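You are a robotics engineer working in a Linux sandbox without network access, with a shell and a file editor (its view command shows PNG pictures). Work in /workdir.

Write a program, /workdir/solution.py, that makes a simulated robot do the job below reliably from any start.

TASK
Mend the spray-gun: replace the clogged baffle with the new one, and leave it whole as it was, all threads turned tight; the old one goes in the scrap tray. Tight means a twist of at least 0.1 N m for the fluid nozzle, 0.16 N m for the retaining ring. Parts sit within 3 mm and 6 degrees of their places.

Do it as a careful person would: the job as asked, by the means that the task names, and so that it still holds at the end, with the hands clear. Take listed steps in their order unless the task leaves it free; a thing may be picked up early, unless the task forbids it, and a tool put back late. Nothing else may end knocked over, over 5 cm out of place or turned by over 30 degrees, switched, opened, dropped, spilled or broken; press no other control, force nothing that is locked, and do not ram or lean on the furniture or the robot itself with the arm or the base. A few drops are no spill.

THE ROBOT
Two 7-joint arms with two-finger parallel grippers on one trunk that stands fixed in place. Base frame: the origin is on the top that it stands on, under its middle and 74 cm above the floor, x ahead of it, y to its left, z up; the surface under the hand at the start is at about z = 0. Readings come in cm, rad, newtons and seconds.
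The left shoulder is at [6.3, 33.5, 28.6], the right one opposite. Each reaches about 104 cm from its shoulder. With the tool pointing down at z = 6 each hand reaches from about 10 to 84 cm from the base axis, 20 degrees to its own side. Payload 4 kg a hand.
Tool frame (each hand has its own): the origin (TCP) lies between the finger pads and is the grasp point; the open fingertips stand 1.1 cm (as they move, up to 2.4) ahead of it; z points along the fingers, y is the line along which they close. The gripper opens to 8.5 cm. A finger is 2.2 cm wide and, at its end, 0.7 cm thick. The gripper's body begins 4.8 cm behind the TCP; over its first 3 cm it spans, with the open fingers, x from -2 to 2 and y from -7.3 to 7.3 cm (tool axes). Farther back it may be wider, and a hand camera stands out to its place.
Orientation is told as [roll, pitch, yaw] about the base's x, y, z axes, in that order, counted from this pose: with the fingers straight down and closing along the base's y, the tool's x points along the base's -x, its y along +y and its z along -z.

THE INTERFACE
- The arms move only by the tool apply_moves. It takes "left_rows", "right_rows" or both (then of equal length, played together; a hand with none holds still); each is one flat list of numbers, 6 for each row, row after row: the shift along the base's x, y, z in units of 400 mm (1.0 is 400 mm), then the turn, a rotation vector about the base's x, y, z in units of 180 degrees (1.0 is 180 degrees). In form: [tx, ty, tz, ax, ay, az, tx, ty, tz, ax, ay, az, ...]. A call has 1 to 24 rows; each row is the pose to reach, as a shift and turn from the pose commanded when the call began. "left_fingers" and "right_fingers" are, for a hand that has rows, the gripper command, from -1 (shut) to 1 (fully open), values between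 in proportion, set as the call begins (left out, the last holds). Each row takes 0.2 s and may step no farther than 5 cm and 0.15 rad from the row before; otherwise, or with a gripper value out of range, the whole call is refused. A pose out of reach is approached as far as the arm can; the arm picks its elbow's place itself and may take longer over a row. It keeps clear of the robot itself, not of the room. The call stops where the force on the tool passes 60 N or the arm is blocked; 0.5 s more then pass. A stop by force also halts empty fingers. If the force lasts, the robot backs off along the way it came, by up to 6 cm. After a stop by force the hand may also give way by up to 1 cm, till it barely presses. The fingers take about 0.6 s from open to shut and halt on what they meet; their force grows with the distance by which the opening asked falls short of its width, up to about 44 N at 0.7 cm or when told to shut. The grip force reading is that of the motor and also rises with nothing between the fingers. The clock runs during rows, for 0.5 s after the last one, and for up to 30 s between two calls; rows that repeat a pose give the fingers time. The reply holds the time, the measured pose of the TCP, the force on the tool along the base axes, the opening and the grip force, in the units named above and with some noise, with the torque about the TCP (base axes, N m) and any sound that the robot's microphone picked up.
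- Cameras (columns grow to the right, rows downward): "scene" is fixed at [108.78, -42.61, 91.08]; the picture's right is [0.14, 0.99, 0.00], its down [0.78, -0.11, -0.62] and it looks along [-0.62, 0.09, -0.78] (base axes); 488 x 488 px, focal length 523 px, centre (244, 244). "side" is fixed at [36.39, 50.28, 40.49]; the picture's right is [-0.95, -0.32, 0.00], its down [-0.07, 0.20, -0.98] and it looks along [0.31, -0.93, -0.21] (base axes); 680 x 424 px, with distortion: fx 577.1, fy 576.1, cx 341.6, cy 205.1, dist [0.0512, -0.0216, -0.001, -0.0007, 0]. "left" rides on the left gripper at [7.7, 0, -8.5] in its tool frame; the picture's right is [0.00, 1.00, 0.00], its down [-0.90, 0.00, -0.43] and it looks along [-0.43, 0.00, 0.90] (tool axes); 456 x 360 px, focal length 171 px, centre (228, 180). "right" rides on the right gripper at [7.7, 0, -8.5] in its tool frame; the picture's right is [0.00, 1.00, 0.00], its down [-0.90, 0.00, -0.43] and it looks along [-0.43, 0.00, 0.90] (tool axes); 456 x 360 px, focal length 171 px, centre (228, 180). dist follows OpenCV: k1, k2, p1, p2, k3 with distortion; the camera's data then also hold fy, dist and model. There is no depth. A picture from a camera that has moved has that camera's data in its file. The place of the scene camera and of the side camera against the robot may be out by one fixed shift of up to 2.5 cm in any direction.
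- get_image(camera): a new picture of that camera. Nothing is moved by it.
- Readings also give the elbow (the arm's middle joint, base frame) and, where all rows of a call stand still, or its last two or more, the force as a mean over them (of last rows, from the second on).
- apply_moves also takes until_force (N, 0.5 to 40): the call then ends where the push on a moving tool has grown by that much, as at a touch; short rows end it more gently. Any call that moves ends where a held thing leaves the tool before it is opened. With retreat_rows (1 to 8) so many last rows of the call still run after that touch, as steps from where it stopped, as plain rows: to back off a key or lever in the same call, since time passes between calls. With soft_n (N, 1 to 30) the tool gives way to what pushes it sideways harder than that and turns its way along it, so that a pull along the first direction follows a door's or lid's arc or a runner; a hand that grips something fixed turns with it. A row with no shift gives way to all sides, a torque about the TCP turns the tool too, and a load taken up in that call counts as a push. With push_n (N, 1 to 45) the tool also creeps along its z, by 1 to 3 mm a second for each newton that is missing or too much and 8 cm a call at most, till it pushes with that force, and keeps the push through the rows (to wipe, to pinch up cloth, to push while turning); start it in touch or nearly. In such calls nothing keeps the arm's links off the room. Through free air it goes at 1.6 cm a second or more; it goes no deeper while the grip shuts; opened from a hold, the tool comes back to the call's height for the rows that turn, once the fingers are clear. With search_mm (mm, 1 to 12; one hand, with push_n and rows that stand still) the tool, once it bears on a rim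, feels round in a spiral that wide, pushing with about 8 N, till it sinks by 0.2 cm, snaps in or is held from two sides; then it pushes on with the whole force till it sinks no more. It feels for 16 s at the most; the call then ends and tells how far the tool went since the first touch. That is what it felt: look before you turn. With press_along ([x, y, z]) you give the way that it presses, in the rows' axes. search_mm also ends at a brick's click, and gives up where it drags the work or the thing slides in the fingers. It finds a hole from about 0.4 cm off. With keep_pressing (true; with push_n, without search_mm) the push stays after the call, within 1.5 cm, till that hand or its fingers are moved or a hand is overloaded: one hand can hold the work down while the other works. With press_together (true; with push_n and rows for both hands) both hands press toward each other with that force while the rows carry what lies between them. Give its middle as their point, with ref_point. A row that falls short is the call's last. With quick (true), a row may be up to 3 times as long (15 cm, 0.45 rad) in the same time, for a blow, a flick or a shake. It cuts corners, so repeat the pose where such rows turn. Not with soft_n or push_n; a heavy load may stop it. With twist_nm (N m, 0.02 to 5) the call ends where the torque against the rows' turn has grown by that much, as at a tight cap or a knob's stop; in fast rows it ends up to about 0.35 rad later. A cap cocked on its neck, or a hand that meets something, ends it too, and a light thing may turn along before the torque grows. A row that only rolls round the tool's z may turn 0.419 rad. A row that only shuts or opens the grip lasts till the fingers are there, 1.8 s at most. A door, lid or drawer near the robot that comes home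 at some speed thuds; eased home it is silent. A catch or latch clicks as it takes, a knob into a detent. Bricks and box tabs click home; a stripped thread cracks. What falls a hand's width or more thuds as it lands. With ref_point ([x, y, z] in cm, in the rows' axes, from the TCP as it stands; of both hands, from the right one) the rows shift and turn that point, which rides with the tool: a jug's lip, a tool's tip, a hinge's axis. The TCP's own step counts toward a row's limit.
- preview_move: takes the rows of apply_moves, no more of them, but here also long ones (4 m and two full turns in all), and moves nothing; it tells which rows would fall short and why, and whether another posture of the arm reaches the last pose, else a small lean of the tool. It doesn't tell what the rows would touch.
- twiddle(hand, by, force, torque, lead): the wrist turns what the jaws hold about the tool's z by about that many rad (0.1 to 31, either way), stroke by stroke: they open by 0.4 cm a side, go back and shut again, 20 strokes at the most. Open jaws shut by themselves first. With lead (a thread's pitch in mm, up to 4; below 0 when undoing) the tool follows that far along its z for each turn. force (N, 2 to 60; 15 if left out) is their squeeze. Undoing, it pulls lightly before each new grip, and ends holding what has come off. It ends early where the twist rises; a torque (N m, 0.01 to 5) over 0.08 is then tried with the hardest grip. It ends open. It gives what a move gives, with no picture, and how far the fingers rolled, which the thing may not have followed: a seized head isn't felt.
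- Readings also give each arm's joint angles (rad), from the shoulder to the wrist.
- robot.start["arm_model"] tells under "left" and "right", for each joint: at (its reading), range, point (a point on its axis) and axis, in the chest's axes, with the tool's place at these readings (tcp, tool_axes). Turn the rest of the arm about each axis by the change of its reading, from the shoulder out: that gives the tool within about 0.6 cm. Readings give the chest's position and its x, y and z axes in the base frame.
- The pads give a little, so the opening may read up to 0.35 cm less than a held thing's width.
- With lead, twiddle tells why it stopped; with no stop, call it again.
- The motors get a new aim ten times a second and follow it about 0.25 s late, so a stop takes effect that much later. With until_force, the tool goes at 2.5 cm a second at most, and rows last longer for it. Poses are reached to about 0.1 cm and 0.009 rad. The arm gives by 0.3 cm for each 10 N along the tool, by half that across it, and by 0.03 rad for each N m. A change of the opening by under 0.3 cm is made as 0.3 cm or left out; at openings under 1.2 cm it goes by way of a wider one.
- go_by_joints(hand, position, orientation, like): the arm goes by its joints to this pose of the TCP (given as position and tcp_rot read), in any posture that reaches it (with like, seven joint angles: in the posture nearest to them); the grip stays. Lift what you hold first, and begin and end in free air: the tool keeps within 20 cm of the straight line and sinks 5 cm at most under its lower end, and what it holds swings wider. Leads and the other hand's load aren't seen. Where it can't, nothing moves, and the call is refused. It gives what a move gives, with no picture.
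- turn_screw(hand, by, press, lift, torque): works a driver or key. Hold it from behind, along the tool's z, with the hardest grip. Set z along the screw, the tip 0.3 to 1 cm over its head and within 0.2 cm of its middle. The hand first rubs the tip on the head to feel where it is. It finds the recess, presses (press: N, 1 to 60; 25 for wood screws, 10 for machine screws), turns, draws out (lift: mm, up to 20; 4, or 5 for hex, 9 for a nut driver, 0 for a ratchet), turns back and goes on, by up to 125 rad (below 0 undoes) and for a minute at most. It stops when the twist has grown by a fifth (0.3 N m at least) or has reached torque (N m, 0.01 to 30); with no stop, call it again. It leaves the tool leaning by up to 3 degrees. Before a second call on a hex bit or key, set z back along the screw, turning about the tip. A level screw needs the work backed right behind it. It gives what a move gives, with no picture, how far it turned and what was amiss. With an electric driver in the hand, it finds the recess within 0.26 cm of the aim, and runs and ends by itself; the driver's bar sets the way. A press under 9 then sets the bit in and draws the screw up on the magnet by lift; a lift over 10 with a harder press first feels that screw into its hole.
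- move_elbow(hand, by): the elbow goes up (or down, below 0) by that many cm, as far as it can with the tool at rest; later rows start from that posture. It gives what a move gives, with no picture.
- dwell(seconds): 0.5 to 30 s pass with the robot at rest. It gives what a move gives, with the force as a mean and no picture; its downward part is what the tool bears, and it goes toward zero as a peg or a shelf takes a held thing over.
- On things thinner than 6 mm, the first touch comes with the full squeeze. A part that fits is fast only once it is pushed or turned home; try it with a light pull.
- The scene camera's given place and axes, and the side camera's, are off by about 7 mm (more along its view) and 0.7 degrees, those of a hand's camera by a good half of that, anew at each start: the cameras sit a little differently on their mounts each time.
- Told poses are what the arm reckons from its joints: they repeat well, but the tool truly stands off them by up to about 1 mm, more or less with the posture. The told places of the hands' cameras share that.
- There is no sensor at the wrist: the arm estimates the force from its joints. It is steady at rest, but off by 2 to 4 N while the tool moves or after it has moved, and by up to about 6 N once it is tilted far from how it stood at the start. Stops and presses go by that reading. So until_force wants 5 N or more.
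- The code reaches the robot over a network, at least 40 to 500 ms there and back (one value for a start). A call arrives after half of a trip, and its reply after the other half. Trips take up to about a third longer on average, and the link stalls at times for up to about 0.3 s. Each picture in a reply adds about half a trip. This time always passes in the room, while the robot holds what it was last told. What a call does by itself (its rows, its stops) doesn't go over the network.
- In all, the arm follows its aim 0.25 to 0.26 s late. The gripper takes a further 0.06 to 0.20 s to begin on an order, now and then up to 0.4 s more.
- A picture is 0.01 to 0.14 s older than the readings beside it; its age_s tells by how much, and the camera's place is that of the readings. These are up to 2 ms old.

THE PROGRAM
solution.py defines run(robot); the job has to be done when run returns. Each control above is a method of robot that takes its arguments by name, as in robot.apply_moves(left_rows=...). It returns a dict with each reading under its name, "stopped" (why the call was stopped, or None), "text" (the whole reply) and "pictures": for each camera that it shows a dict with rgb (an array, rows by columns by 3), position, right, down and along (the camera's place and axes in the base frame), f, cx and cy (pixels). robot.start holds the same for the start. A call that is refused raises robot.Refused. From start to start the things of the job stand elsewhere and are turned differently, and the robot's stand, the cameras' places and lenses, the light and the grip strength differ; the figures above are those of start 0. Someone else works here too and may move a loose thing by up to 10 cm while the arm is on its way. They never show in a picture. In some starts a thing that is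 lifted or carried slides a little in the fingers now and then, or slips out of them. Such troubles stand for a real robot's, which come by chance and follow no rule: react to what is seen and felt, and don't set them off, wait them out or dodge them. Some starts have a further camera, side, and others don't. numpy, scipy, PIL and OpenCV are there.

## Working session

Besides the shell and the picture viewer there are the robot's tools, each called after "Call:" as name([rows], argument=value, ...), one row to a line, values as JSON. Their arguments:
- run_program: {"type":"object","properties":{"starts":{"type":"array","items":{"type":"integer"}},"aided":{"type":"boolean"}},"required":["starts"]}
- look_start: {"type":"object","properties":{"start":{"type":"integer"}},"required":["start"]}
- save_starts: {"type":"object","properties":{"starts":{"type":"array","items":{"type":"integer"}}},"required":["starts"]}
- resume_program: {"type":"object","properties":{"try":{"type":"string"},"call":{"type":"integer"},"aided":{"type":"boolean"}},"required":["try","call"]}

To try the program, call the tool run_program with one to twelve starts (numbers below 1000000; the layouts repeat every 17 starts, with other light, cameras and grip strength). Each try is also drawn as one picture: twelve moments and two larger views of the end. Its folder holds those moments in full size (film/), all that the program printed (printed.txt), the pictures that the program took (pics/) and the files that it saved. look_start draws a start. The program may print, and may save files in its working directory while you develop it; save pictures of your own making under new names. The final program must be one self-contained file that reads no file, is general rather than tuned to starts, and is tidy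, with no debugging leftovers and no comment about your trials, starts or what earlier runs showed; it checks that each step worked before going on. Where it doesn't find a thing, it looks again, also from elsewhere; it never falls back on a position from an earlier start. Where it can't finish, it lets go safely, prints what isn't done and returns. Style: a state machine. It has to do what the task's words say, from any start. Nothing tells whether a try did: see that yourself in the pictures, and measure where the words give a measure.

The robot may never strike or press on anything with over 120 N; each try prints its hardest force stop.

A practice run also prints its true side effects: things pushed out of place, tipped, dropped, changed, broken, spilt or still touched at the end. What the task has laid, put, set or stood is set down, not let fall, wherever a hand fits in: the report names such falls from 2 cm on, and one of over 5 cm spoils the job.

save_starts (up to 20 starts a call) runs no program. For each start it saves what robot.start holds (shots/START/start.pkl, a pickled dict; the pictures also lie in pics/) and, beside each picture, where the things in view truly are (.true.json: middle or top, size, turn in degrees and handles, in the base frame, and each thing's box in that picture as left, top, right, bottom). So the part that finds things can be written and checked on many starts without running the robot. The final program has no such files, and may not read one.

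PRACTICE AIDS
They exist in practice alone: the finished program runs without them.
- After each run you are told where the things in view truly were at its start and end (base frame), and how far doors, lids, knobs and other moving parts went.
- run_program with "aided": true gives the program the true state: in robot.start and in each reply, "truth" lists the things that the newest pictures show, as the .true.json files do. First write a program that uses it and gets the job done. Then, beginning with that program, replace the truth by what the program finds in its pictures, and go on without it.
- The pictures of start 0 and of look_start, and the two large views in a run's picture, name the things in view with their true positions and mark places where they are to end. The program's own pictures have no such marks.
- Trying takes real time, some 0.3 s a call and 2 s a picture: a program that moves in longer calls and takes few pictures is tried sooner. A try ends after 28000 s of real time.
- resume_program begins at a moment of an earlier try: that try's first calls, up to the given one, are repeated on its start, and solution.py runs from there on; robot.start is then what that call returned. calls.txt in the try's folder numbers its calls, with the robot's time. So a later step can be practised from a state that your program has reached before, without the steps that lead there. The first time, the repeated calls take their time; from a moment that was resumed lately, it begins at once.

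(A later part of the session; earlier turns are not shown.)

View /workdir/view/a.png

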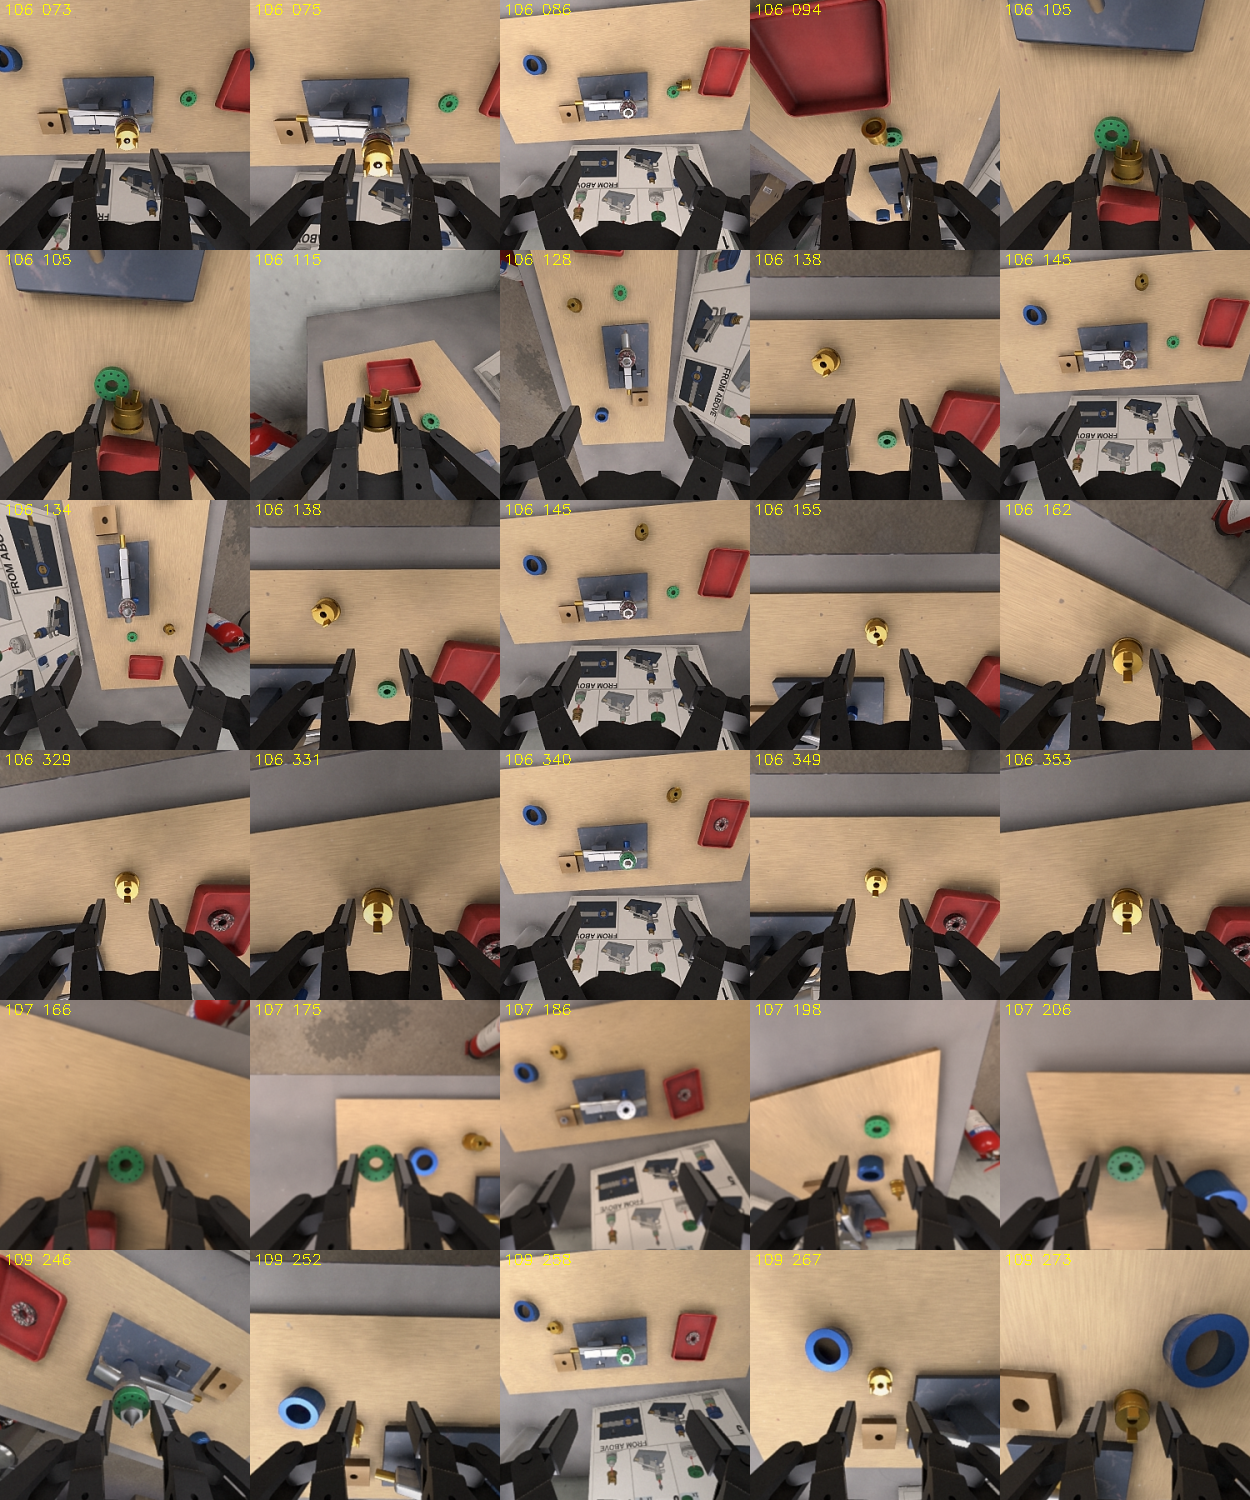

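```bash
cd /workdir && cat dev/tw.py | head -30; python - <<'EOF'
import glob
for r in sorted(glob.glob('runs/022_*')):
    n=[int(f.split('/')[-1][:3]) for f in sorted(glob.glob(r+'/pics/*_right.png'))]
    print(r[-3:],[b-a for a,b in zip(n,n[1:]) if b-a>14])
EOF
ls dev; grep -l "twiddle\|crack" runs/*/solution.py runs/*/printed.txt 2>/dev/null | head
```

```text
import sys,re,glob
for f in sorted(glob.glob(f'runs/{sys.argv[1]}_*/log.txt')):
    txt=open(f).read()
    for blk in re.split(r'^== ',txt,flags=re.M):
        if not blk.startswith('TIGHTEN'): continue
        out=[]
        for m in re.finditer(r'^\d+ \[(\S*)\].*\] (-?\d+) p=.*Mz=(\S+) gap=(\S+) (.*)\n(?:      MOVED.*\n)*(?:      H .* yaw (-?\d+) (\S+) at)?',blk,flags=re.M):
            if 'roll' in m[1] and abs(int(m[2]))<6: out.append(f"{m[3]}"+(f"@{float(m[7]):.0f}" if m[7] else ''))
            elif 'roll' in m[1]: out=[f"[{m[2]}{'!' if 'stop' in m[5] else ''} {m[3]}]"]
        print(f[9:-8],blk.split('\n')[0][8:14],' '.join(out[:1]+out[1:][-14:]),len(out))
100 [29, 35, 52, 37]
101 [29, 36, 47, 37]
102 [30, 35, 54, 43]
103 [29, 36, 47, 39]
104 [29, 36, 51, 43]
105 [29, 37, 74, 43]
106 [30, 33, 50, 37]
107 [30, 36, 50, 41]
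108 [30, 35, 51, 38]
109 [30, 35, 52, 42]
b1.py
b2.py
ba0.py
c1.py
cal.pkl
cam0.py
drop.py
e1.py
e2.py
e3.py
e4.py
e5.py
e6.py
e7.py
e8.py
ed.py
l.py
lg.py
lib.py
mk.sh
mont.py
n1.py
n2.py
n3.py
p.py
p1.py
p2.py
p3.py
p4.py
p5.py
p6.py
p7.py
pp.sh
q1.py
q2.py
q3.py
q4.py
q7.py
s.sh
se.py
sh.py
slides.py
smoke.py
t1.py
tw.py
v.py
wrap.py
z.py
runs/002_start1/solution.py
runs/003_start1/solution.py
runs/006_start5/solution.py
runs/007_start2/solution.py
runs/007_start3/solution.py
runs/007_start4/solution.py
runs/007_start6/solution.py
runs/002_start1/printed.txt
runs/003_start1/printed.txt
runs/006_start5/printed.txt
```

```bash
cd /workdir && cmp solution.py good_022.py && echo same && wc -l solution.py src/*.py && ls runs | tail -15 && cat dev/mk.sh && cat dev/tw.py
```

```text
same
  1348 solution.py
   244 src/a_head.py
    71 src/arm0.py
   192 src/b_see.py
   178 src/c_arm.py
   734 src/d_job.py
   154 src/see0.py
  2921 total
021_start39
021_start40
021_start41
021_start44
021_start45
022_start100
022_start101
022_start102
022_start103
022_start104
022_start105
022_start106
022_start107
022_start108
022_start109
#!/bin/sh
cd /workdir; cat src/a_head.py src/b_see.py src/c_arm.py src/d_job.py "$@" > solution.py; python -c "import solution" && wc -l solution.py; rm -rf __pycache__
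import sys,re,glob
for f in sorted(glob.glob(f'runs/{sys.argv[1]}_*/log.txt')):
    txt=open(f).read()
    for blk in re.split(r'^== ',txt,flags=re.M):
        if not blk.startswith('TIGHTEN'): continue
        out=[]
        for m in re.finditer(r'^\d+ \[(\S*)\].*\] (-?\d+) p=.*Mz=(\S+) gap=(\S+) (.*)\n(?:      MOVED.*\n)*(?:      H .* yaw (-?\d+) (\S+) at)?',blk,flags=re.M):
            if 'roll' in m[1] and abs(int(m[2]))<6: out.append(f"{m[3]}"+(f"@{float(m[7]):.0f}" if m[7] else ''))
            elif 'roll' in m[1]: out=[f"[{m[2]}{'!' if 'stop' in m[5] else ''} {m[3]}]"]
        print(f[9:-8],blk.split('\n')[0][8:14],' '.join(out[:1]+out[1:][-14:]),len(out))
```

```bash
cd /workdir && cat src/a_head.py src/c_arm.py
```

```text
"""Mend the spray-gun: take its head apart, swap the baffle and build it up again.

One arm does the work and is guided by its hand camera. Lengths are in cm,
angles in rad, forces in N and torques in N m.
"""
from collections import Counter
from contextlib import suppress
from copy import copy
from dataclasses import dataclass
from enum import Enum, auto
from itertools import product

import cv2
import numpy as np
from scipy.optimize import least_squares
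from scipy.spatial import ConvexHull
from scipy.spatial.transform import Rotation

DEG = np.pi / 180
TURN = 2 * np.pi
AHEAD, ACROSS, UP = np.eye(3)


class Stuck(Exception):
    """The job cannot go on."""


class Blocked(Exception):
    """The hand has met something on its way down."""


class Lost(Exception):
    """A thing is not where it was thought to be; if none is named, it is the part in work."""

    def __init__(self, thing=None):
        super().__init__()
        self.thing = thing


# ------------------------------------------------------------------ geometry

def spin(vector):
    return Rotation.from_rotvec(vector).as_matrix()


def wrap(angle, period=TURN):
    return (angle + period / 2) % period - period / 2


def unit(vectors):
    return vectors / (np.linalg.norm(vectors, axis=-1, keepdims=True) + 1e-12)


def apart(a, b):
    """The level distance between two poses."""
    return np.linalg.norm(a.place[:2] - b.place[:2])


def alike(a, b):
    """Whether two poses are turned much the same."""
    return np.abs(a.axes - b.axes).max() < 0.35


class Pose:
    """A frame: its origin and its axes as columns."""

    def __init__(self, place, axes=np.eye(3)):
        self.place, self.axes = np.array(place, float), np.array(axes, float)

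    def __matmul__(self, other):
        return Pose(self.carry(other.place), self.axes @ other.axes)

    def carry(self, points):
        return np.asarray(points) @ self.axes.T + self.place

    def inverse(self):
        return Pose(-self.axes.T @ self.place, self.axes.T)

    def shifted(self, shift):
        return Pose(self.place + shift, self.axes)

    def at_height(self, z):
        return Pose([*self.place[:2], z], self.axes)

    @property
    def z(self):
        return self.place[2]

    @property
    def yaw(self):
        return np.arctan2(-self.axes[0, 1], self.axes[1, 1])

    @property
    def lean(self):
        """How far the z axis is tipped towards x."""
        return np.arctan2(self.axes[0, 2], self.axes[2, 2])

    @property
    def erect(self):
        return self.axes[2, 2] > np.cos(10 * DEG)


def upright(place, yaw=0.0):
    return Pose(place, spin(UP * yaw))


def leaning(yaw, lean):
    return Pose(np.zeros(3), spin(UP * yaw) @ spin(ACROSS * lean))


def circle(z, radius, count, phase=0.0):
    angles = np.arange(count) * TURN / count + phase
    return np.c_[radius * np.cos(angles), radius * np.sin(angles), np.full(count, z)]


def rectangle(z, back, front, half):
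    return np.array([[back, -half, z], [front, -half, z], [front, half, z], [back, half, z]], float)


def slab(back, front, half, height):
    return rectangle(0, back, front, half), rectangle(height, back, front, half)


class Box:
    """The room that something takes up: a frame, and bounds along its x, y and z."""

    def __init__(self, frame, *bounds):
        self.frame, self.bounds = frame, np.reshape(bounds, (3, 2))
        self.corners = frame.carry(list(product(*self.bounds)))

    def beyond(self, points):
        local = self.frame.inverse().carry(points)
        return np.maximum(self.bounds[:, 0] - local, local - self.bounds[:, 1])

    def spans(self, x, y, margin=0.0):
        return self.beyond([x, y, 0])[:2].max() < -margin

    def clearance(self, points):
        """The least distance of the points from the box; below 0 inside."""
        beyond = self.beyond(points)
        return (np.linalg.norm(np.maximum(beyond, 0), axis=-1) + np.minimum(beyond.max(-1), 0)).min()


class Shape:
    """A solid with its origin in the middle of its foot.

    outer and inner are the profiles of a turned body and of its bore, and rims
    the circles that show as edges, all as (z, radius). A prism is a convex
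    piece, given by its lower and its upper polygon; holes are (place, radius).
    """

    def __init__(self, outer=(), inner=(), rims=(), prisms=(), holes=(), grain=0.12):
        self.outer, self.inner = np.reshape(outer, (-1, 2)), np.reshape(inner, (-1, 2))
        self.faces = [ConvexHull(np.vstack(prism)).equations for prism in prisms]
        self.grain = grain
        creases = []
        for place, radius in [(z * UP, radius) for z, radius in rims] + list(holes):
            points = circle(0, radius, int(TURN * radius / grain))
            creases.append(np.c_[place + points, unit(np.cross(UP, points))])
        for low, high in prisms:
            for i in range(len(low)):
                creases += [self.line(low[i - 1], low[i]), self.line(high[i - 1], high[i]),
                            self.line(low[i], high[i])]
        self.creases = np.vstack(creases)
        self.points = self.creases[:, :3]
        self.middle = UP * self.points[:, 2].max() / 2

    def line(self, a, b):
        count = max(1, int(np.linalg.norm(b - a) / self.grain))
        shares = (np.arange(count)[:, None] + 0.5) / count
        return np.c_[a + (b - a) * shares, np.tile(unit(b - a), (count, 1))]

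    def contains(self, points):
        radius, z = np.hypot(points[..., 0], points[..., 1]), points[..., 2]
        inside = np.zeros(z.shape, bool)
        if len(self.outer):
            inside |= radius < np.interp(z, *self.outer.T, left=0, right=0) - 0.02
        for faces in self.faces:
            inside |= (points @ faces[:, :3].T + faces[:, 3] < -0.02).all(-1)
        if len(self.inner):
            inside &= radius > np.interp(z, *self.inner.T, left=-1, right=-1) + 0.02
        return inside

    def resting(self, axes, place):
        """Its pose when it lies on the point place, turned to these axes."""
        return Pose(place - axes @ self.middle, axes).at_height(place[2] - (self.points @ axes[2]).min())

    def edges(self, eye):
        """The creases and outlines in sight from eye, as rows of point and tangent."""
        edges = [self.creases]
        for (z0, r0), (z1, r1) in zip(self.outer, self.outer[1:]):
            grazing = (r0 + (r1 - r0) * (eye[2] - z0) / (z1 - z0)) / (np.hypot(*eye[:2]) + 1e-9)
            if z1 - z0 > self.grain and abs(grazing) < 1:
                for side in (-1, 1):
                    angle = np.arctan2(eye[1], eye[0]) + side * np.arccos(grazing)
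                    edges.append(self.line(circle(z0, r0, 1, angle)[0], circle(z1, r1, 1, angle)[0]))
        edges = np.vstack(edges)
        steps = np.arange(1, 40)[:, None] * self.grain
        rays = edges[:, None, :3] + unit(eye - edges[:, None, :3]) * steps
        return edges[~self.contains(rays).any(1)]


# ------------------------------------------------------ the things of the job

def horns(z):
    return [(rectangle(z, side * 0.69, side * 1.23, 0.39), rectangle(z + 1, side * 0.96, side * 1.2, 0.39))
            for side in (-1, 1)]


RING = Shape(outer=[(0, 2.16), (2.6, 2.16)],
             inner=[(0, 1.98), (2.2, 1.98), (2.201, 1.38), (2.6, 1.38)],
             rims=[(0, 2.16), (0, 1.98), (2.6, 2.15), (2.6, 1.375)], grain=0.15)
CAP = Shape(outer=[(0, 1.58), (0.42, 1.58), (0.421, 1.33), (2.23, 1.33)],
            inner=[(0, 1.1), (1.8, 1.1), (1.801, 0.385), (2.23, 0.385)],
            rims=[(0, 1.58), (0, 1.1), (0.42, 1.58), (0.42, 1.33), (2.23, 1.32), (2.23, 0.385)],
            prisms=horns(2.23))
NOZZLE = Shape(outer=[(0, 0.5), (2.9, 0.5), (2.901, 0.63), (3.9, 0.13), (4.17, 0.13)],
               rims=[(0, 0.5), (2.9, 0.63), (4.17, 0.13)],
               prisms=[(circle(1.95, 0.985, 6, 30 * DEG), circle(2.9, 0.985, 6, 30 * DEG))], grain=0.08)
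DISC = dict(outer=[(0, 1.58), (1, 1.585)], inner=[(0, 0.61), (1, 0.59)],
            rims=[(0, 1.58), (0, 0.61), (1, 1.585), (1, 0.59)])
AIR_HOLES, AIR_HOLE_CIRCLE = 12, 1.27
OLD_BAFFLE = Shape(**DISC)
NEW_BAFFLE = Shape(**DISC, holes=[(place, 0.12) for place in circle(1, AIR_HOLE_CIRCLE, AIR_HOLES)])
HEAD = Shape(outer=[(0, 2.16), (2.6, 2.16), (2.601, 1.35), (3.96, 1.35), (4.06, 1.3)],
             inner=[(3.6, 0.39), (4.06, 0.39)],
             rims=[(0, 2.16), (2.6, 2.15), (2.6, 1.385), (4.06, 1.3), (4.06, 0.39)],
             prisms=horns(4.06), grain=0.15)
SEAT = Shape(rims=[(0, 1.74), (0, 0.6)])
PLATE = Shape(prisms=[slab(-5.5, 12.5, 6, 1.2)], grain=0.5)
BLOCK = Shape(inner=[(0, 0.62), (1.3, 0.62)], rims=[(1.3, 0.62)], prisms=[slab(-2.5, 2.5, 2.5, 1.3)], grain=0.2)
BOARD = Shape(prisms=[(rectangle(-1.2, -36, 36, 16), rectangle(0, -36, 36, 16))], grain=1.5)
TRAY = Shape(prisms=[slab(-5.3, 5.3, 4.1, 2.5)], grain=0.3)

# Heights over the top that the robot stands on.
BOARD_Z, TRAY_FLOOR_Z, PLATE_Z, BLOCK_Z = 1.2, 1.6, 2.4, 2.6
HEAD_Z, SEAT_Z, GUN_TOP_Z = 13.4, 14.2, 18.5

# Tints: weights on the logarithms of red, green and blue, and on the change since an earlier picture.
BLUE, GREEN, RED, BRASS, DARK, CHANGED = np.array(
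    [[-1, 0, 1, 0], [-1.3, 1.6, -0.3, 0], [1.3, -1.6, 0.3, 0], [0.2, 0.8, -1, 0], [-0.5, -0.5, 0, 0], [0, 0, 0, 1]],
    np.float32)


class Eye:
    """A hand's camera, and how it truly sits on the hand."""

    def __init__(self, robot, arm):
        self.robot, self.arm = robot, arm
        self.told_mount = arm.pose.inverse() @ told_camera(robot.start["pictures"][arm.side])
        self.mount = self.told_mount
        self.told_shift = np.zeros(3)

    def look(self):
        side = self.arm.side
        view = View(self.robot.get_image(camera=side)["pictures"][side], self.arm.pose, self.arm.gap)
        self.register(view)
        return view

    def register(self, view):
        view.hand = view.told.shifted(-self.told_shift) @ self.told_mount.inverse()
        view.camera = view.hand @ self.mount

    def calibrate(self, views, hands, marks, z):
        """Find the mount from one point at height z, seen from several sides and distances.

        hands are the arm's readings and marks where each view put the point.
        Returns the point and the typical misfit in pixels.
        """
        sightings = [view.camera.inverse().carry(mark) for view, mark in zip(views, marks)]
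        terms = np.vstack([np.c_[hand.axes, np.eye(3)[:, :2]] for hand in hands])
        offsets = np.hstack([view.told.place - hand.place for view, hand in zip(views, hands)])
        told = np.linalg.lstsq(terms, offsets, rcond=None)[0]
        turns = Rotation.from_matrix([hand.axes.T @ view.told.axes for view, hand in zip(views, hands)])
        self.told_mount, self.told_shift = Pose(told[:3], turns.mean().as_matrix()), np.r_[told[3:], 0]

        def misfit(unknown):
            self.mount = self.told_mount @ Pose(unknown[:3], spin(unknown[3:6]))
            rows = [unknown[:3] / 0.25, unknown[3:6] / 0.004]
            for view, seen in zip(views, sightings):
                self.register(view)
                expected = view.camera.inverse().carry([*unknown[6:], z])
                across = (expected[:2] / expected[2] - seen[:2] / seen[2]) * view.focal
                rows.append(np.r_[across / 0.4, (expected[2] - seen[2]) / (0.0005 * seen[2] ** 2)])
            return np.hstack(rows)

        solution = least_squares(misfit, np.r_[np.zeros(6), marks[-1][:2]], loss="soft_l1").x
        across = misfit(solution)[6:].reshape(-1, 3)[:, :2] * 0.4
        return np.r_[solution[6:], z], np.median(np.linalg.norm(across, axis=1))


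# -------------------------------------------------------------------- moving

class Arm:
    """One arm. A hand's pose has the base's axes when the fingers point down and close along y."""

    SWING = 150 * DEG

    def __init__(self, robot, side):
        self.robot, self.side = robot, side
        model = robot.start["arm_model"][side]
        shoulder, elbow, wrist = np.array(model["point"])[[1, 3, 5]]
        self.shoulder = shoulder + robot.start["chest position"]
        self.span = np.linalg.norm(elbow - shoulder) + np.linalg.norm(wrist - elbow)
        self.hand_length = np.linalg.norm(wrist - model["tcp"])
        self.wrist_sense = np.sign((wrist - model["tcp"]) @ model["axis"][6])
        self.held_width = 0.0
        self.read(robot.start)
        self.aim = self.pose

    def read(self, reply):
        angles = reply[f"{self.side}_tcp_rot"]
        self.pose = Pose(reply[f"{self.side}_position"], Rotation.from_euler("xyz", angles).as_matrix())
        self.gap = reply[f"{self.side}_finger_gap"]
        self.twist = reply[f"{self.side}_moment"][2]
        self.elbow = reply[f"{self.side}_elbow"] - self.shoulder
        joint = self.wrist_sense * reply[f"{self.side}_joint angles"][6]
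        self.wrist = joint + wrap(self.swing(self.pose) - joint)    # the swing, counted past half a turn

    def middle_yaw(self, pose):
        """The yaw at which the wrist is in the middle of its range."""
        x, y, _ = pose.place - self.shoulder
        return np.pi + np.arctan2(y, x)

    def swing(self, pose):
        return wrap(pose.yaw - self.middle_yaw(pose))

    def stretch(self, pose):
        """The line from the shoulder to the wrist, as a share of the arm's span."""
        return (pose.carry(self.hand_length * UP) - self.shoulder) / self.span

    def reaches(self, pose):
        """Whether the arm gets there with its upper arm raised and its wrist not bent too far."""
        line, length = unit(self.stretch(pose)), np.linalg.norm(self.stretch(pose))
        return (0.4 < length < 0.985 and np.arcsin(line[2]) + np.arccos(length) > 14 * DEG
                and line @ pose.axes[:, 2] < 0.55)

    def drawn_in(self, pose):
        """The pose, brought as much nearer to the shoulder as the arm's span requires."""
        while np.linalg.norm(self.stretch(pose)) > 0.985:
            pose = pose.shifted(-0.3 * unit(self.stretch(pose) * [1, 1, 0]))
        return pose

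    def raise_elbow(self):
        """Bring the elbow back up if it has swung aside, so that the arm stays clear of what stands by."""
        bent, upward = unit(np.cross(self.stretch(self.pose), [self.elbow, UP]))
        if bent @ upward < np.cos(18 * DEG):
            with suppress(self.robot.Refused):
                self.read(self.robot.move_elbow(hand=self.side, by=15))

    def play(self, rows, gap=None, **options):
        """Run rows of shift and turn; True if they ran to their end."""
        if gap is not None:
            options[f"{self.side}_fingers"] = float(np.clip(gap / 4.25 - 1, -1, 1))
        options[f"{self.side}_rows"] = (np.array(rows) / ([40] * 3 + [np.pi] * 3)).ravel().tolist()
        reply = self.robot.apply_moves(**options)
        self.read(reply)
        ended = not reply["stopped"] and "out of reach" not in reply["text"]
        self.aim = Pose(self.aim.place + rows[-1][:3], spin(rows[-1][3:]) @ self.aim.axes) if ended else self.pose
        if self.gap < self.held_width - 0.9:
            self.held_width = 0.0
            raise Lost
        return ended

    def go(self, goal, gap=None, step=3.0, **options):
        """Go straight to goal, turning the way that the wrist's range allows."""
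        def coordinates(pose):
            lean = Rotation.from_matrix(spin(-UP * pose.yaw) @ pose.axes).as_rotvec()
            return np.r_[pose.place, lean, self.middle_yaw(pose) + self.swing(pose)]

        start, end = coordinates(self.aim), coordinates(goal)
        start[6] += TURN * round((self.wrist - self.swing(self.aim)) / TURN)
        way = end - start
        count = int(max(np.linalg.norm(way[:3]) / step, np.linalg.norm(way[3:]) / 0.125)) + 1
        for leg in np.array_split(np.linspace(start, end, count + 1)[1:], -(-count // 24)):
            turns = spin(UP * leg[:, 6:]) @ spin(leg[:, 3:6]) @ self.aim.axes.T
            if not self.play(np.c_[leg[:, :3] - self.aim.place, Rotation.from_matrix(turns).as_rotvec()],
                             gap, **options):
                return False
        # Rows count from the commanded pose, which no reading tells: keep its reckoning from drifting.
        lag = Rotation.from_matrix(self.pose.axes @ self.aim.axes.T).as_rotvec()
        self.aim = Pose(0.7 * self.aim.place + 0.3 * self.pose.place, spin(0.3 * lag) @ self.aim.axes)
        return True

    def move(self, goal, gap=None):
        """Go through free air."""
        if not (self.go(goal, gap) or self.go(goal, gap, step=1.0, until_force=15)):
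            raise Stuck("the arm is blocked")

    def touch(self, goal):
        """Go gently towards goal until something is met."""
        self.go(goal, step=0.25, until_force=6)

    def roll(self, angle, rise=0.0, **options):
        count = int(abs(angle) / 0.4) + 1
        return self.play(np.linspace(np.zeros(6), [0, 0, rise, 0, 0, angle], count + 1)[1:], **options)

    def open(self, gap):
        self.held_width = 0.0
        self.play(np.zeros((1, 6)), gap)

    def close(self, width, excess=0.35):
        """Shut the fingers; True if they hold something of this width."""
        self.play(np.zeros((1, 6)), 0.0)
        if self.gap > width + 0.15:
            self.play(np.zeros((3, 6)))
        self.held_width = width if -0.35 < self.gap - width < excess else 0.0
        return self.held_width > 0


def hand_outline(gap):
    """Points that fill the fingers, knuckles, wrist, camera and brackets of a hand."""
    inner = gap / 2
    boxes = [(-4.5, 4.5, -4.5, 4.5, 9, 36), (3.5, 5.8, -2, 2, 8.8, 13.2),
             (-9.8, -4, -1.5, 1.5, 7.8, 12), (-9, -3, -4.6, 4.6, 13.5, 16.5)]
    for side in (-1, 1):
        boxes += [(-1.1, 1.1, side * inner, side * (inner + 1.3), -finger_length(gap), 2.5),
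                  (-2, 2, side * inner, side * (inner + 2.6), 2.5, 6), (-2, 2, 0, side * 7, 6, 10)]
    return np.vstack([list(product(*(np.linspace(a, b, int(abs(b - a) / 1.5) + 2)
                                     for a, b in np.reshape(box, (3, 2))))) for box in boxes])
```

```bash
cd /workdir && sed -n 1,420p src/d_job.py
```

```text
# ------------------------------------------------------------------- the job

CLEAR_Z, TRAVEL_Z, LOOKOUT_Z = 21.9, 23.5, 32.0      # of the TCP
SURVEY_ROUND = [(LOOKOUT_Z, -135), (LOOKOUT_Z, -45), (LOOKOUT_Z, 45), (LOOKOUT_Z, 135),
                (22, 135), (22, 45), (22, -45), (22, -135), (18, -135)]     # heights, and swings in degrees
WIDE_OPEN, PLAY = 8.5, 1.6      # the fingers' full opening, and their opening beyond a part's width
LEANS = np.array([-42, -20, 0, 20, 42, 56]) * DEG       # of the hand, from camera down to camera up

# The room that the gun takes up on its plate: head, body, knob and clamp.
GUN_BOXES = [(-2.2, 2.2, -2.2, 2.2, 0, 17.3), (-5.5, 13.8, -1.5, 1.5, 0, 10.5), (-1, 1, -3.2, 0, 0, 8.5),
             (4.5, 10.5, -3, 5.5, 0, 6.5)]

# Where a part that meets a rim is tried next, along and across the finger pads.
PECKS = 0.14 * np.array([(0, 0, 0), (1, 0, 0), (-1, 0, 0), (0, 1, 0), (0, -1, 0),
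                         (2, 0, 0), (-2, 0, 0), (3, 0, 0), (-3, 0, 0)])


def lean_for(hold, tilt):
    """The hand's lean that brings a part held in this way nearest to a tilt."""
    lean = np.clip(wrap(tilt - hold.lean), LEANS[0] - 4 * DEG, LEANS[-1] + 4 * DEG)
    return lean * (abs(lean) > 2.5 * DEG)


def shortfall(hold, tilt=0.0):
    """By how much a part held in this way stays off a tilt, however the hand leans."""
    return abs(wrap(lean_for(hold, tilt) + hold.lean - tilt))


@dataclass(eq=False)
class Thing:
    name: str
    shape: Shape
    radius: float = 0.0     # of the spot by which it is first noticed
    tint: object = None     # None if it has no telling colour
    period: float = 0.0     # the turn after which it looks the same; 0 if it is round
    tilts: tuple = (0,)     # at which it can come to rest, in degrees
    mounted: bool = False
    pose: Pose = None       # where it was last seen

    @property
    def spot(self):
        points = self.shape.points
        return points[np.hypot(points[:, 0], points[:, 1]) < 1.6 * self.radius]

    def attitudes(self):
        for tilt in self.tilts:
            headings = np.arange(0, 360, 45) if tilt % 180 else [0]
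            for heading, roll in product(headings, np.arange(0, round(self.period / DEG) or 1, 90 if tilt else 45)):
                yield Rotation.from_euler("ZYZ", [heading, tilt, roll], degrees=True).as_matrix()


@dataclass(eq=False)
class Part(Thing):
    width: float = 0.0      # between the fingers
    reach: float = 0.0      # the TCP's height over its foot when gripped
    seat: float = 0.0       # its foot's height on the gun
    entry: float = 0.0      # the height of what it has to pass on its way there
    rights: float = 40 * DEG    # the tilt from which it settles upright
    pitch: float = 0.0
    thread: float = 0.0     # the turn from tight to free
    twist: float = 0.0      # the torque to tighten to, with room for the error of its reading
    undone: float = 0.0     # how far it is turned back from tight

    @property
    def level(self):
        """Its foot's height on the gun, as far as it is undone."""
        return self.seat + np.clip(self.undone, 0, self.thread) / TURN * self.pitch


class State(Enum):
    FIND_GUN = auto()
    SURVEY = auto()
    NEXT_STEP = auto()
    SEARCH = auto()
    EXAMINE = auto()
    GRIP = auto()
    UNSCREW = auto()
    LIFT = auto()
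    PARK = auto()
    REST = auto()
    SCRAP = auto()
    MOUNT = auto()
    ALIGN = auto()
    TIGHTEN = auto()
    INSPECT = auto()
    DONE = auto()


class Job:
    """The state machine. Each state is a method that returns the next state."""

    MOST_VISITS = 10

    def __init__(self, robot):
        self.robot = robot
        self.eyes = {side: Eye(robot, Arm(robot, side)) for side in ("left", "right")}
        self.ring = Part("retaining ring", RING, 2.2, BLUE, tilts=(0, 90, 180), mounted=True, width=4.36,
                         reach=2.6, seat=HEAD_Z, entry=GUN_TOP_Z, pitch=0.125, thread=3 * TURN, twist=0.45)
        self.cap = Part("air cap", CAP, 1.5, BRASS, np.pi, tilts=(0, 98, 180), mounted=True, width=2.67,
                        reach=3.1, seat=15.2, entry=17.5)
        self.nozzle = Part("fluid nozzle", NOZZLE, 1.0, None, 60 * DEG, tilts=(0, 90), mounted=True, width=1.67,
                           reach=4.5, seat=13.3, entry=15.2, rights=7 * DEG, pitch=0.1, thread=4 * TURN, twist=0.33)
        baffle = dict(tilts=(0, 90), width=3.15, reach=2.55, seat=SEAT_Z, entry=SEAT_Z)
        self.old = Part("clogged baffle", OLD_BAFFLE, 1.6, mounted=True, **baffle)
        self.new = Part("new baffle", NEW_BAFFLE, 1.6, GREEN, 30 * DEG, **baffle)
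        self.parts = [self.ring, self.cap, self.nozzle, self.old, self.new]
        self.tray = Thing("scrap tray", TRAY, 4.5, RED, np.pi)
        self.block = Thing("nozzle's block", BLOCK, 0.62, DARK, 90 * DEG)
        self.seat = Thing("gun's seat", SEAT, mounted=True)
        self.beneath = {self.new: self.seat, self.nozzle: self.new, self.cap: self.nozzle, self.ring: self.cap}
        self.plan = [(self.ring, State.PARK), (self.cap, State.PARK), (self.nozzle, State.REST),
                     (self.old, State.SCRAP), (self.new, State.MOUNT),
                     (self.nozzle, State.MOUNT), (self.nozzle, State.TIGHTEN), (self.cap, State.MOUNT),
                     (self.ring, State.MOUNT), (self.cap, State.ALIGN), (self.ring, State.TIGHTEN)]
        self.arm = self.eye = self.gun = self.board = self.cap_yaw = None
        self.part = self.errand = self.hold = self.missing = self.interrupted = None
        self.visits = Counter()
        self.lookouts = []      # poses of the hand, each with what was seen from there at first
        self.doubted = []       # where the part seemed to be and was not
        self.blocked = []       # poses in which the hand met something
        self.clutter = []       # spots on the board that turned out not to be free

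    def run(self):
        state = State.FIND_GUN
        try:
            while state is not State.DONE:
                self.visits[state, self.part, self.errand] += 1
                if self.repeats(state) >= self.MOST_VISITS:
                    raise Stuck(f"the step {state.name} keeps failing")
                try:
                    state = getattr(self, state.name.lower())()
                except Blocked:
                    continue
                except Lost as lost:
                    self.missing = lost.thing or self.part
                    going_on = self.arm.held_width or state in (State.ALIGN, State.INSPECT)
                    self.interrupted = state if going_on else State.GRIP
                    if state in (State.EXAMINE, State.GRIP):
                        self.doubted.append(self.part.pose)
                    state = State.GRIP if state is State.LIFT and self.part.mounted else State.SEARCH
            print("Done: the new baffle is in, both threads are tight and the old baffle is in the tray.")
        except (Stuck, self.robot.Refused) as trouble:
            self.give_up(trouble)

    def repeats(self, state):
        return self.visits[state, self.part, self.errand] - 1

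    def after(self, state):
        """What follows when a state has put the part down, be it for good or on the way."""
        return State.NEXT_STEP if state is self.errand else State.GRIP

    def give_up(self, trouble):
        """Put down what is held, take the hand away and say what is left undone."""
        troubles = (Stuck, Blocked, Lost, self.robot.Refused)
        if self.part:
            arm = self.arm
            with suppress(*troubles):
                if arm.held_width and not self.part.mounted:
                    self.park()
            with suppress(*troubles):
                if arm.held_width and not self.part.mounted:
                    arm.touch(arm.aim.at_height(self.part.reach))
            with suppress(*troubles):
                arm.open(max(arm.gap, self.part.width + PLAY))
                arm.go(arm.drawn_in(arm.aim.at_height(LOOKOUT_Z)), step=1.0, until_force=15)
            self.plan.insert(0, (self.part, self.errand))
        steps = ", ".join(f"{errand.name.lower()} the {part.name}" for part, errand in self.plan)
        print(f"Not done: {trouble}. Left to do or to check: {steps}.")

    # States

    def find_gun(self):
        """Find the gun's head from afar, choose the arm and move the other one aside."""
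        repeats = self.repeats(State.FIND_GUN)
        if repeats:
            for arm in (eye.arm for eye in self.eyes.values()):
                place = arm.shoulder + (35 + 12 * (repeats % 2)) * AHEAD
                arm.move(upright(place, (repeats % 3 + 1) * 90 * DEG).at_height(LOOKOUT_Z + 8))
        views = [eye.look() for eye in self.eyes.values()]
        views.append(View(self.robot.get_image(camera="scene")["pictures"]["scene"]))
        self.gun, score = best(find_head(view, 55 * AHEAD, 75) for view in views)
        if score < 0.7:
            return State.FIND_GUN
        self.eye, idle = sorted(self.eyes.values(), key=lambda eye: abs(eye.arm.shoulder[1] - self.gun.place[1]))
        self.arm = self.eye.arm
        idle.arm.move(Pose([36, 0.7 * idle.arm.shoulder[1], max(idle.arm.pose.z, LOOKOUT_Z)], idle.arm.pose.axes))
        return State.SURVEY

    def survey(self):
        """Circle over the gun: calibrate the camera on its head and find the other things."""
        arm, head = self.arm, self.gun
        views, hands, marks = [], [], []
        for z, swing in SURVEY_ROUND:
            arm.move(arm.drawn_in(upright(head.place, arm.middle_yaw(head) + swing * DEG).at_height(z)), WIDE_OPEN)
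            arm.raise_elbow()
            views.append(self.eye.look())
            if hands:
                head, score = fit(HEAD, head.at_height(HEAD_Z), views[-1:], leeway((0.5, 0.5, 0.3), (0, 0, 6)))
            else:
                head, score = find_head(views[0], head.place, 25)
            if score < 0.6:
                break
            hands.append(arm.pose)
            marks.append(head.carry(3 * UP))
        arm.move(arm.aim.at_height(max(arm.aim.z, TRAVEL_Z)))
        if score < 0.6:
            return State.FIND_GUN
        mark, misfit = self.eye.calibrate(views, hands, marks, HEAD_Z + 3)
        if misfit > 1.5:
            return State.SURVEY

        guesses = [upright(mark, yaw).at_height(BOARD_Z) for yaw in np.arange(8) * 45 * DEG]
        self.gun, _ = best_fit(PLATE, guesses, views, leeway((0, 0, 0), (0, 0, 20)))
        head, _ = best_fit(HEAD, [guess.at_height(HEAD_Z) for guess in guesses[:4]], views[4:],
                           leeway((0.05, 0.05, 0), (0, 0, 20)))
        self.cap_yaw = head.yaw - self.gun.yaw
        guesses = [self.gun @ Pose([x, y, 0]) for x in (-3, 3) for y in (-3, 3)]
        self.board, _ = best_fit(BOARD, guesses, views, leeway((2.5, 2.5, 0), axes=self.gun.axes))
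        if self.board.inverse().carry(mark)[1] < 0:     # the gun stands towards the board's back, its +y
            self.board = self.board @ leaning(np.pi, 0)
        self.seat.pose = self.gun.at_height(SEAT_Z)
        for part in self.parts:
            if part.mounted:
                part.pose = head.at_height(part.seat)
        self.lookouts = list(zip(hands, views))[:4]
        for thing in (self.block, self.tray, self.new):
            if not self.notice(thing, views):
                self.seek(thing)
        return State.NEXT_STEP

    def next_step(self):
        if not self.plan:
            return State.INSPECT
        self.part, self.errand = self.plan.pop(0)
        return State.ALIGN if self.errand is State.ALIGN else State.GRIP

    def search(self):
        """Find what is missing and take the work up again. An old baffle in the tray may stay there."""
        if not self.arm.held_width:
            self.arm.open(max(self.arm.gap, self.part.width + PLAY))
        self.seek(self.missing)
        if self.missing is self.old and self.grounds()[-1].spans(*self.old.pose.place[:2], margin=1):
            return State.NEXT_STEP
        astray = self.missing is self.part and not (self.part.mounted or self.at_home(self.part.pose))
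        return State.EXAMINE if astray else self.interrupted

    def examine(self):
        """Look closely at a part that was found from afar, aslant at one end, to tell how it lies."""
        part, choices = self.part, {}
        middle = part.pose.carry(part.shape.middle)
        for yaw, lean in product(self.yaws(part.pose), LEANS):
            hand = leaning(yaw, lean).shifted(middle) @ Pose(7.5 * UP)
            end_on = abs(unit(hand.carry(self.eye.mount.place) - middle) @ part.pose.axes[:, 2])
            choices[hand] = self.detour(yaw) + 3 * abs(lean) + 8 * abs(end_on - 0.8), hand
        self.travel(self.roomiest(choices), part.width + PLAY)
        view = self.look()
        if not self.notice(part, [view], near=middle):
            raise Lost
        if part is self.new:    # its air holes show on its top alone
            top_in_sight = part.pose.inverse().carry(view.camera.place)[2] > 0
            face = circle(1.0 * top_in_sight, AIR_HOLE_CIRCLE, 6 * AIR_HOLES)
            if top_in_sight != (view.ripple(part.pose.carry(face), AIR_HOLES) > 0.008):
                part.pose = part.pose @ Pose(UP, spin(np.pi * AHEAD))
        return State.GRIP

    def grip(self):
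        """Close in on the part, looking at it again at each stage, and take it."""
        arm, part = self.arm, self.part
        yaw, lean = self.choose_grip(part)
        self.travel(self.hand_at(part, yaw, lean).shifted(4.5 * UP), part.width + PLAY)
        self.expect(part, self.look(), 0.5)
        hand = self.hand_at(part, yaw, lean)
        if apart(hand, arm.pose) > 0.4:
            self.travel(hand.shifted(4.5 * UP))
        self.descend(hand)
        self.expect(part, self.look(), 0.25)
        hand = self.hand_at(part, yaw, lean)
        if np.linalg.norm(hand.place - arm.pose.place) > 0.12 or abs(wrap(hand.yaw - arm.pose.yaw)) > 3 * DEG:
            arm.go(hand, until_force=10)
        if not arm.close(part.width, 0.35 if part.pose.erect else 0.65):
            raise Lost
        self.doubted.clear()
        # The pads centre the part between them and square its axis with them.
        hold = arm.pose.inverse() @ part.pose
        axis = hold.axes[:, 2]
        self.hold = Pose(hold.place * [1, 0, 1], spin(np.cross(axis, unit(axis * [1, 0, 1]))) @ hold.axes)
        if part.mounted and part.thread:
            return State.TIGHTEN if self.errand is State.TIGHTEN else State.UNSCREW
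        return State.LIFT

    def unscrew(self):
        part = self.part
        self.wind(max(part.thread - part.undone, 0) + (np.pi if self.repeats(State.UNSCREW) else 60 * DEG))
        return State.LIFT if self.comes_off() else State.UNSCREW

    def lift(self):
        part = self.part
        top = part.entry + part.reach + 0.5 if part.mounted else self.arm.pose.z + 2
        if not self.arm.go(self.arm.aim.at_height(top), step=0.4, until_force=12):
            return State.LIFT
        part.mounted, part.undone = False, part.thread
        if self.errand is not State.SCRAP and not self.hold.erect:
            return State.PARK
        return State.MOUNT if self.errand is State.TIGHTEN else self.errand

    def park(self):
        """Stand the part on a free spot of the board.

        If the hand cannot lean far enough for that, the part is laid on its
        side so that the next grip can stand it up.
        """
        lying = self.part.tilts[1] * DEG
        tilt = 0 if self.can_stand() else min((lying, -lying), key=lambda tilt: shortfall(self.hold, tilt))
        choices = {}
        for rank, spot in enumerate(self.free_spots()):
            for yaw in self.yaws(spot):
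                next_grip = leaning(yaw, np.sign(tilt) * 42 * DEG).shifted(spot.carry(3 * UP))
                choices[spot, yaw] = self.detour(yaw) + 0.2 * rank, self.hand_over(spot, yaw, tilt), next_grip
        spot, yaw = self.roomiest(choices)
        self.travel(self.hand_over(spot, yaw, tilt).shifted(12 * UP))
        bare = self.look().bare(spot.carry(circle(0, 3.5, 12)))
        if not bare and self.arm.pose.erect and self.repeats(State.PARK) < 4:
            self.clutter.append(Box(spot, -3, 3, -3, 3, 0, 3))
            return State.PARK
        self.set_down(spot, yaw, tilt)
        return self.after(State.PARK)

    def rest(self):
        """Stand the nozzle in the hole of its block, or failing that on the board."""
        block = self.block
        if self.repeats(State.REST) > 2:
            self.errand = State.PARK
            return State.PARK
        yaw = self.roomiest({yaw: (self.detour(yaw), self.hand_over(block.pose, yaw))
                             for yaw in self.yaws(block.pose)})
        self.travel(self.hand_over(upright(block.pose.place, yaw) @ Pose([2.5, 0, 3.5]), yaw))
        self.expect(block, self.look(), 0.4)
        if not self.insert(block.pose, yaw, BLOCK_Z):
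            raise Lost(block)
        self.let_go(BOARD_Z)
        return State.NEXT_STEP

    def scrap(self):
        """Lay the old baffle in the tray."""
        spot = self.tray.pose.at_height(TRAY_FLOOR_Z)
        yaw, tilt = self.roomiest({(yaw, tilt): (self.detour(yaw) + 15 * abs(tilt), self.hand_over(spot, yaw, tilt))
                                   for yaw, tilt in product(self.yaws(spot), LEANS)})
        for height in (10, 3.5):
            self.travel(self.hand_over(spot, yaw, tilt).shifted(height * UP))
            self.expect(self.tray, self.look(), 0.4)
            if apart(self.tray.pose, spot) > 0.8:
                raise Lost(self.tray)
        self.set_down(spot, yaw, tilt)
        return State.NEXT_STEP

    def mount(self):
        """Put the part on the gun, aiming at what it goes onto.

        The baffle is gripped in line with its air holes, which brings them over those of the seat.
        """
        part, base, yaw = self.part, self.beneath[self.part], self.work_yaw()
        if not base.mounted:
            self.plan[:0] = [(base, State.MOUNT), (part, self.errand)]
            self.errand = State.PARK
            return State.PARK
        self.travel(self.hand_over(self.gun.at_height(part.entry), yaw) @ Pose([2.5, 0, 2.2]))
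        before = base.pose
        self.expect(base, self.look(), 0.3)
        self.gun = self.gun.shifted(base.pose.place - before.place)
        goal = Pose((self.gun.place + base.pose.place) / 2 if part is self.nozzle else base.pose.place)
        if part is self.cap:
            yaw += wrap(self.gun.yaw + self.cap_yaw - self.hold.yaw - yaw, np.pi)
        if not self.insert(goal.at_height(part.level), yaw, part.entry):
            return State.PARK if self.repeats(State.MOUNT) % 2 else State.MOUNT
        part.mounted = True
        self.let_go(part.level)
        if not part.thread and apart(part.pose, goal) > 0.18 + 0.02 * self.repeats(State.MOUNT):
            return State.GRIP
        return self.after(State.MOUNT)

    def align(self):
        """Turn the cap on its seat until its horns stand as they did."""
        arm, cap = self.arm, self.cap
        error = self.horn_error()
        if abs(error) < (2.5 + 0.5 * self.repeats(State.ALIGN)) * DEG:
            return State.NEXT_STEP
        arm.touch(self.hand_at(cap, self.work_yaw(), 0).shifted(0.65 * UP))
        if arm.close(cap.width):
            arm.roll(-error)
        arm.open(cap.width + PLAY)
        return State.ALIGN

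    def tighten(self):
        """Start the thread, run the part down and draw it up in small steps."""
        arm, part = self.arm, self.part
        if part.undone > part.thread - np.pi:
            arm.touch(arm.aim.shifted(-0.2 * UP))
            self.wind(-TURN)
            if self.comes_off():
                return State.LIFT
        self.wind(min(30 * DEG - part.undone, 0), twist_nm=0.5)
        twists = []
        while part.undone > -1.5 * TURN:
            self.wind(-3.5 * DEG, spare=0 if twists else 80 * DEG)
            twists.append(arm.twist)
            if twists[-1] - np.clip(np.median(twists[:5]), 0, 0.2) > part.twist:
                if part.undone > np.pi:
                    break
                self.let_go(part.seat)
                return State.NEXT_STEP
        return State.UNSCREW    # it binds too early or not at all, so the thread has not taken properly

    def inspect(self):
        """See that the head is whole and its horns stand as they did; then clear the hand."""
        if abs(self.horn_error()) > 4.5 * DEG:
            self.plan = [(self.cap, State.ALIGN), (self.ring, State.TIGHTEN)]
            return State.NEXT_STEP
        self.arm.move(self.arm.aim.at_height(LOOKOUT_Z), WIDE_OPEN)
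        return State.DONE
```

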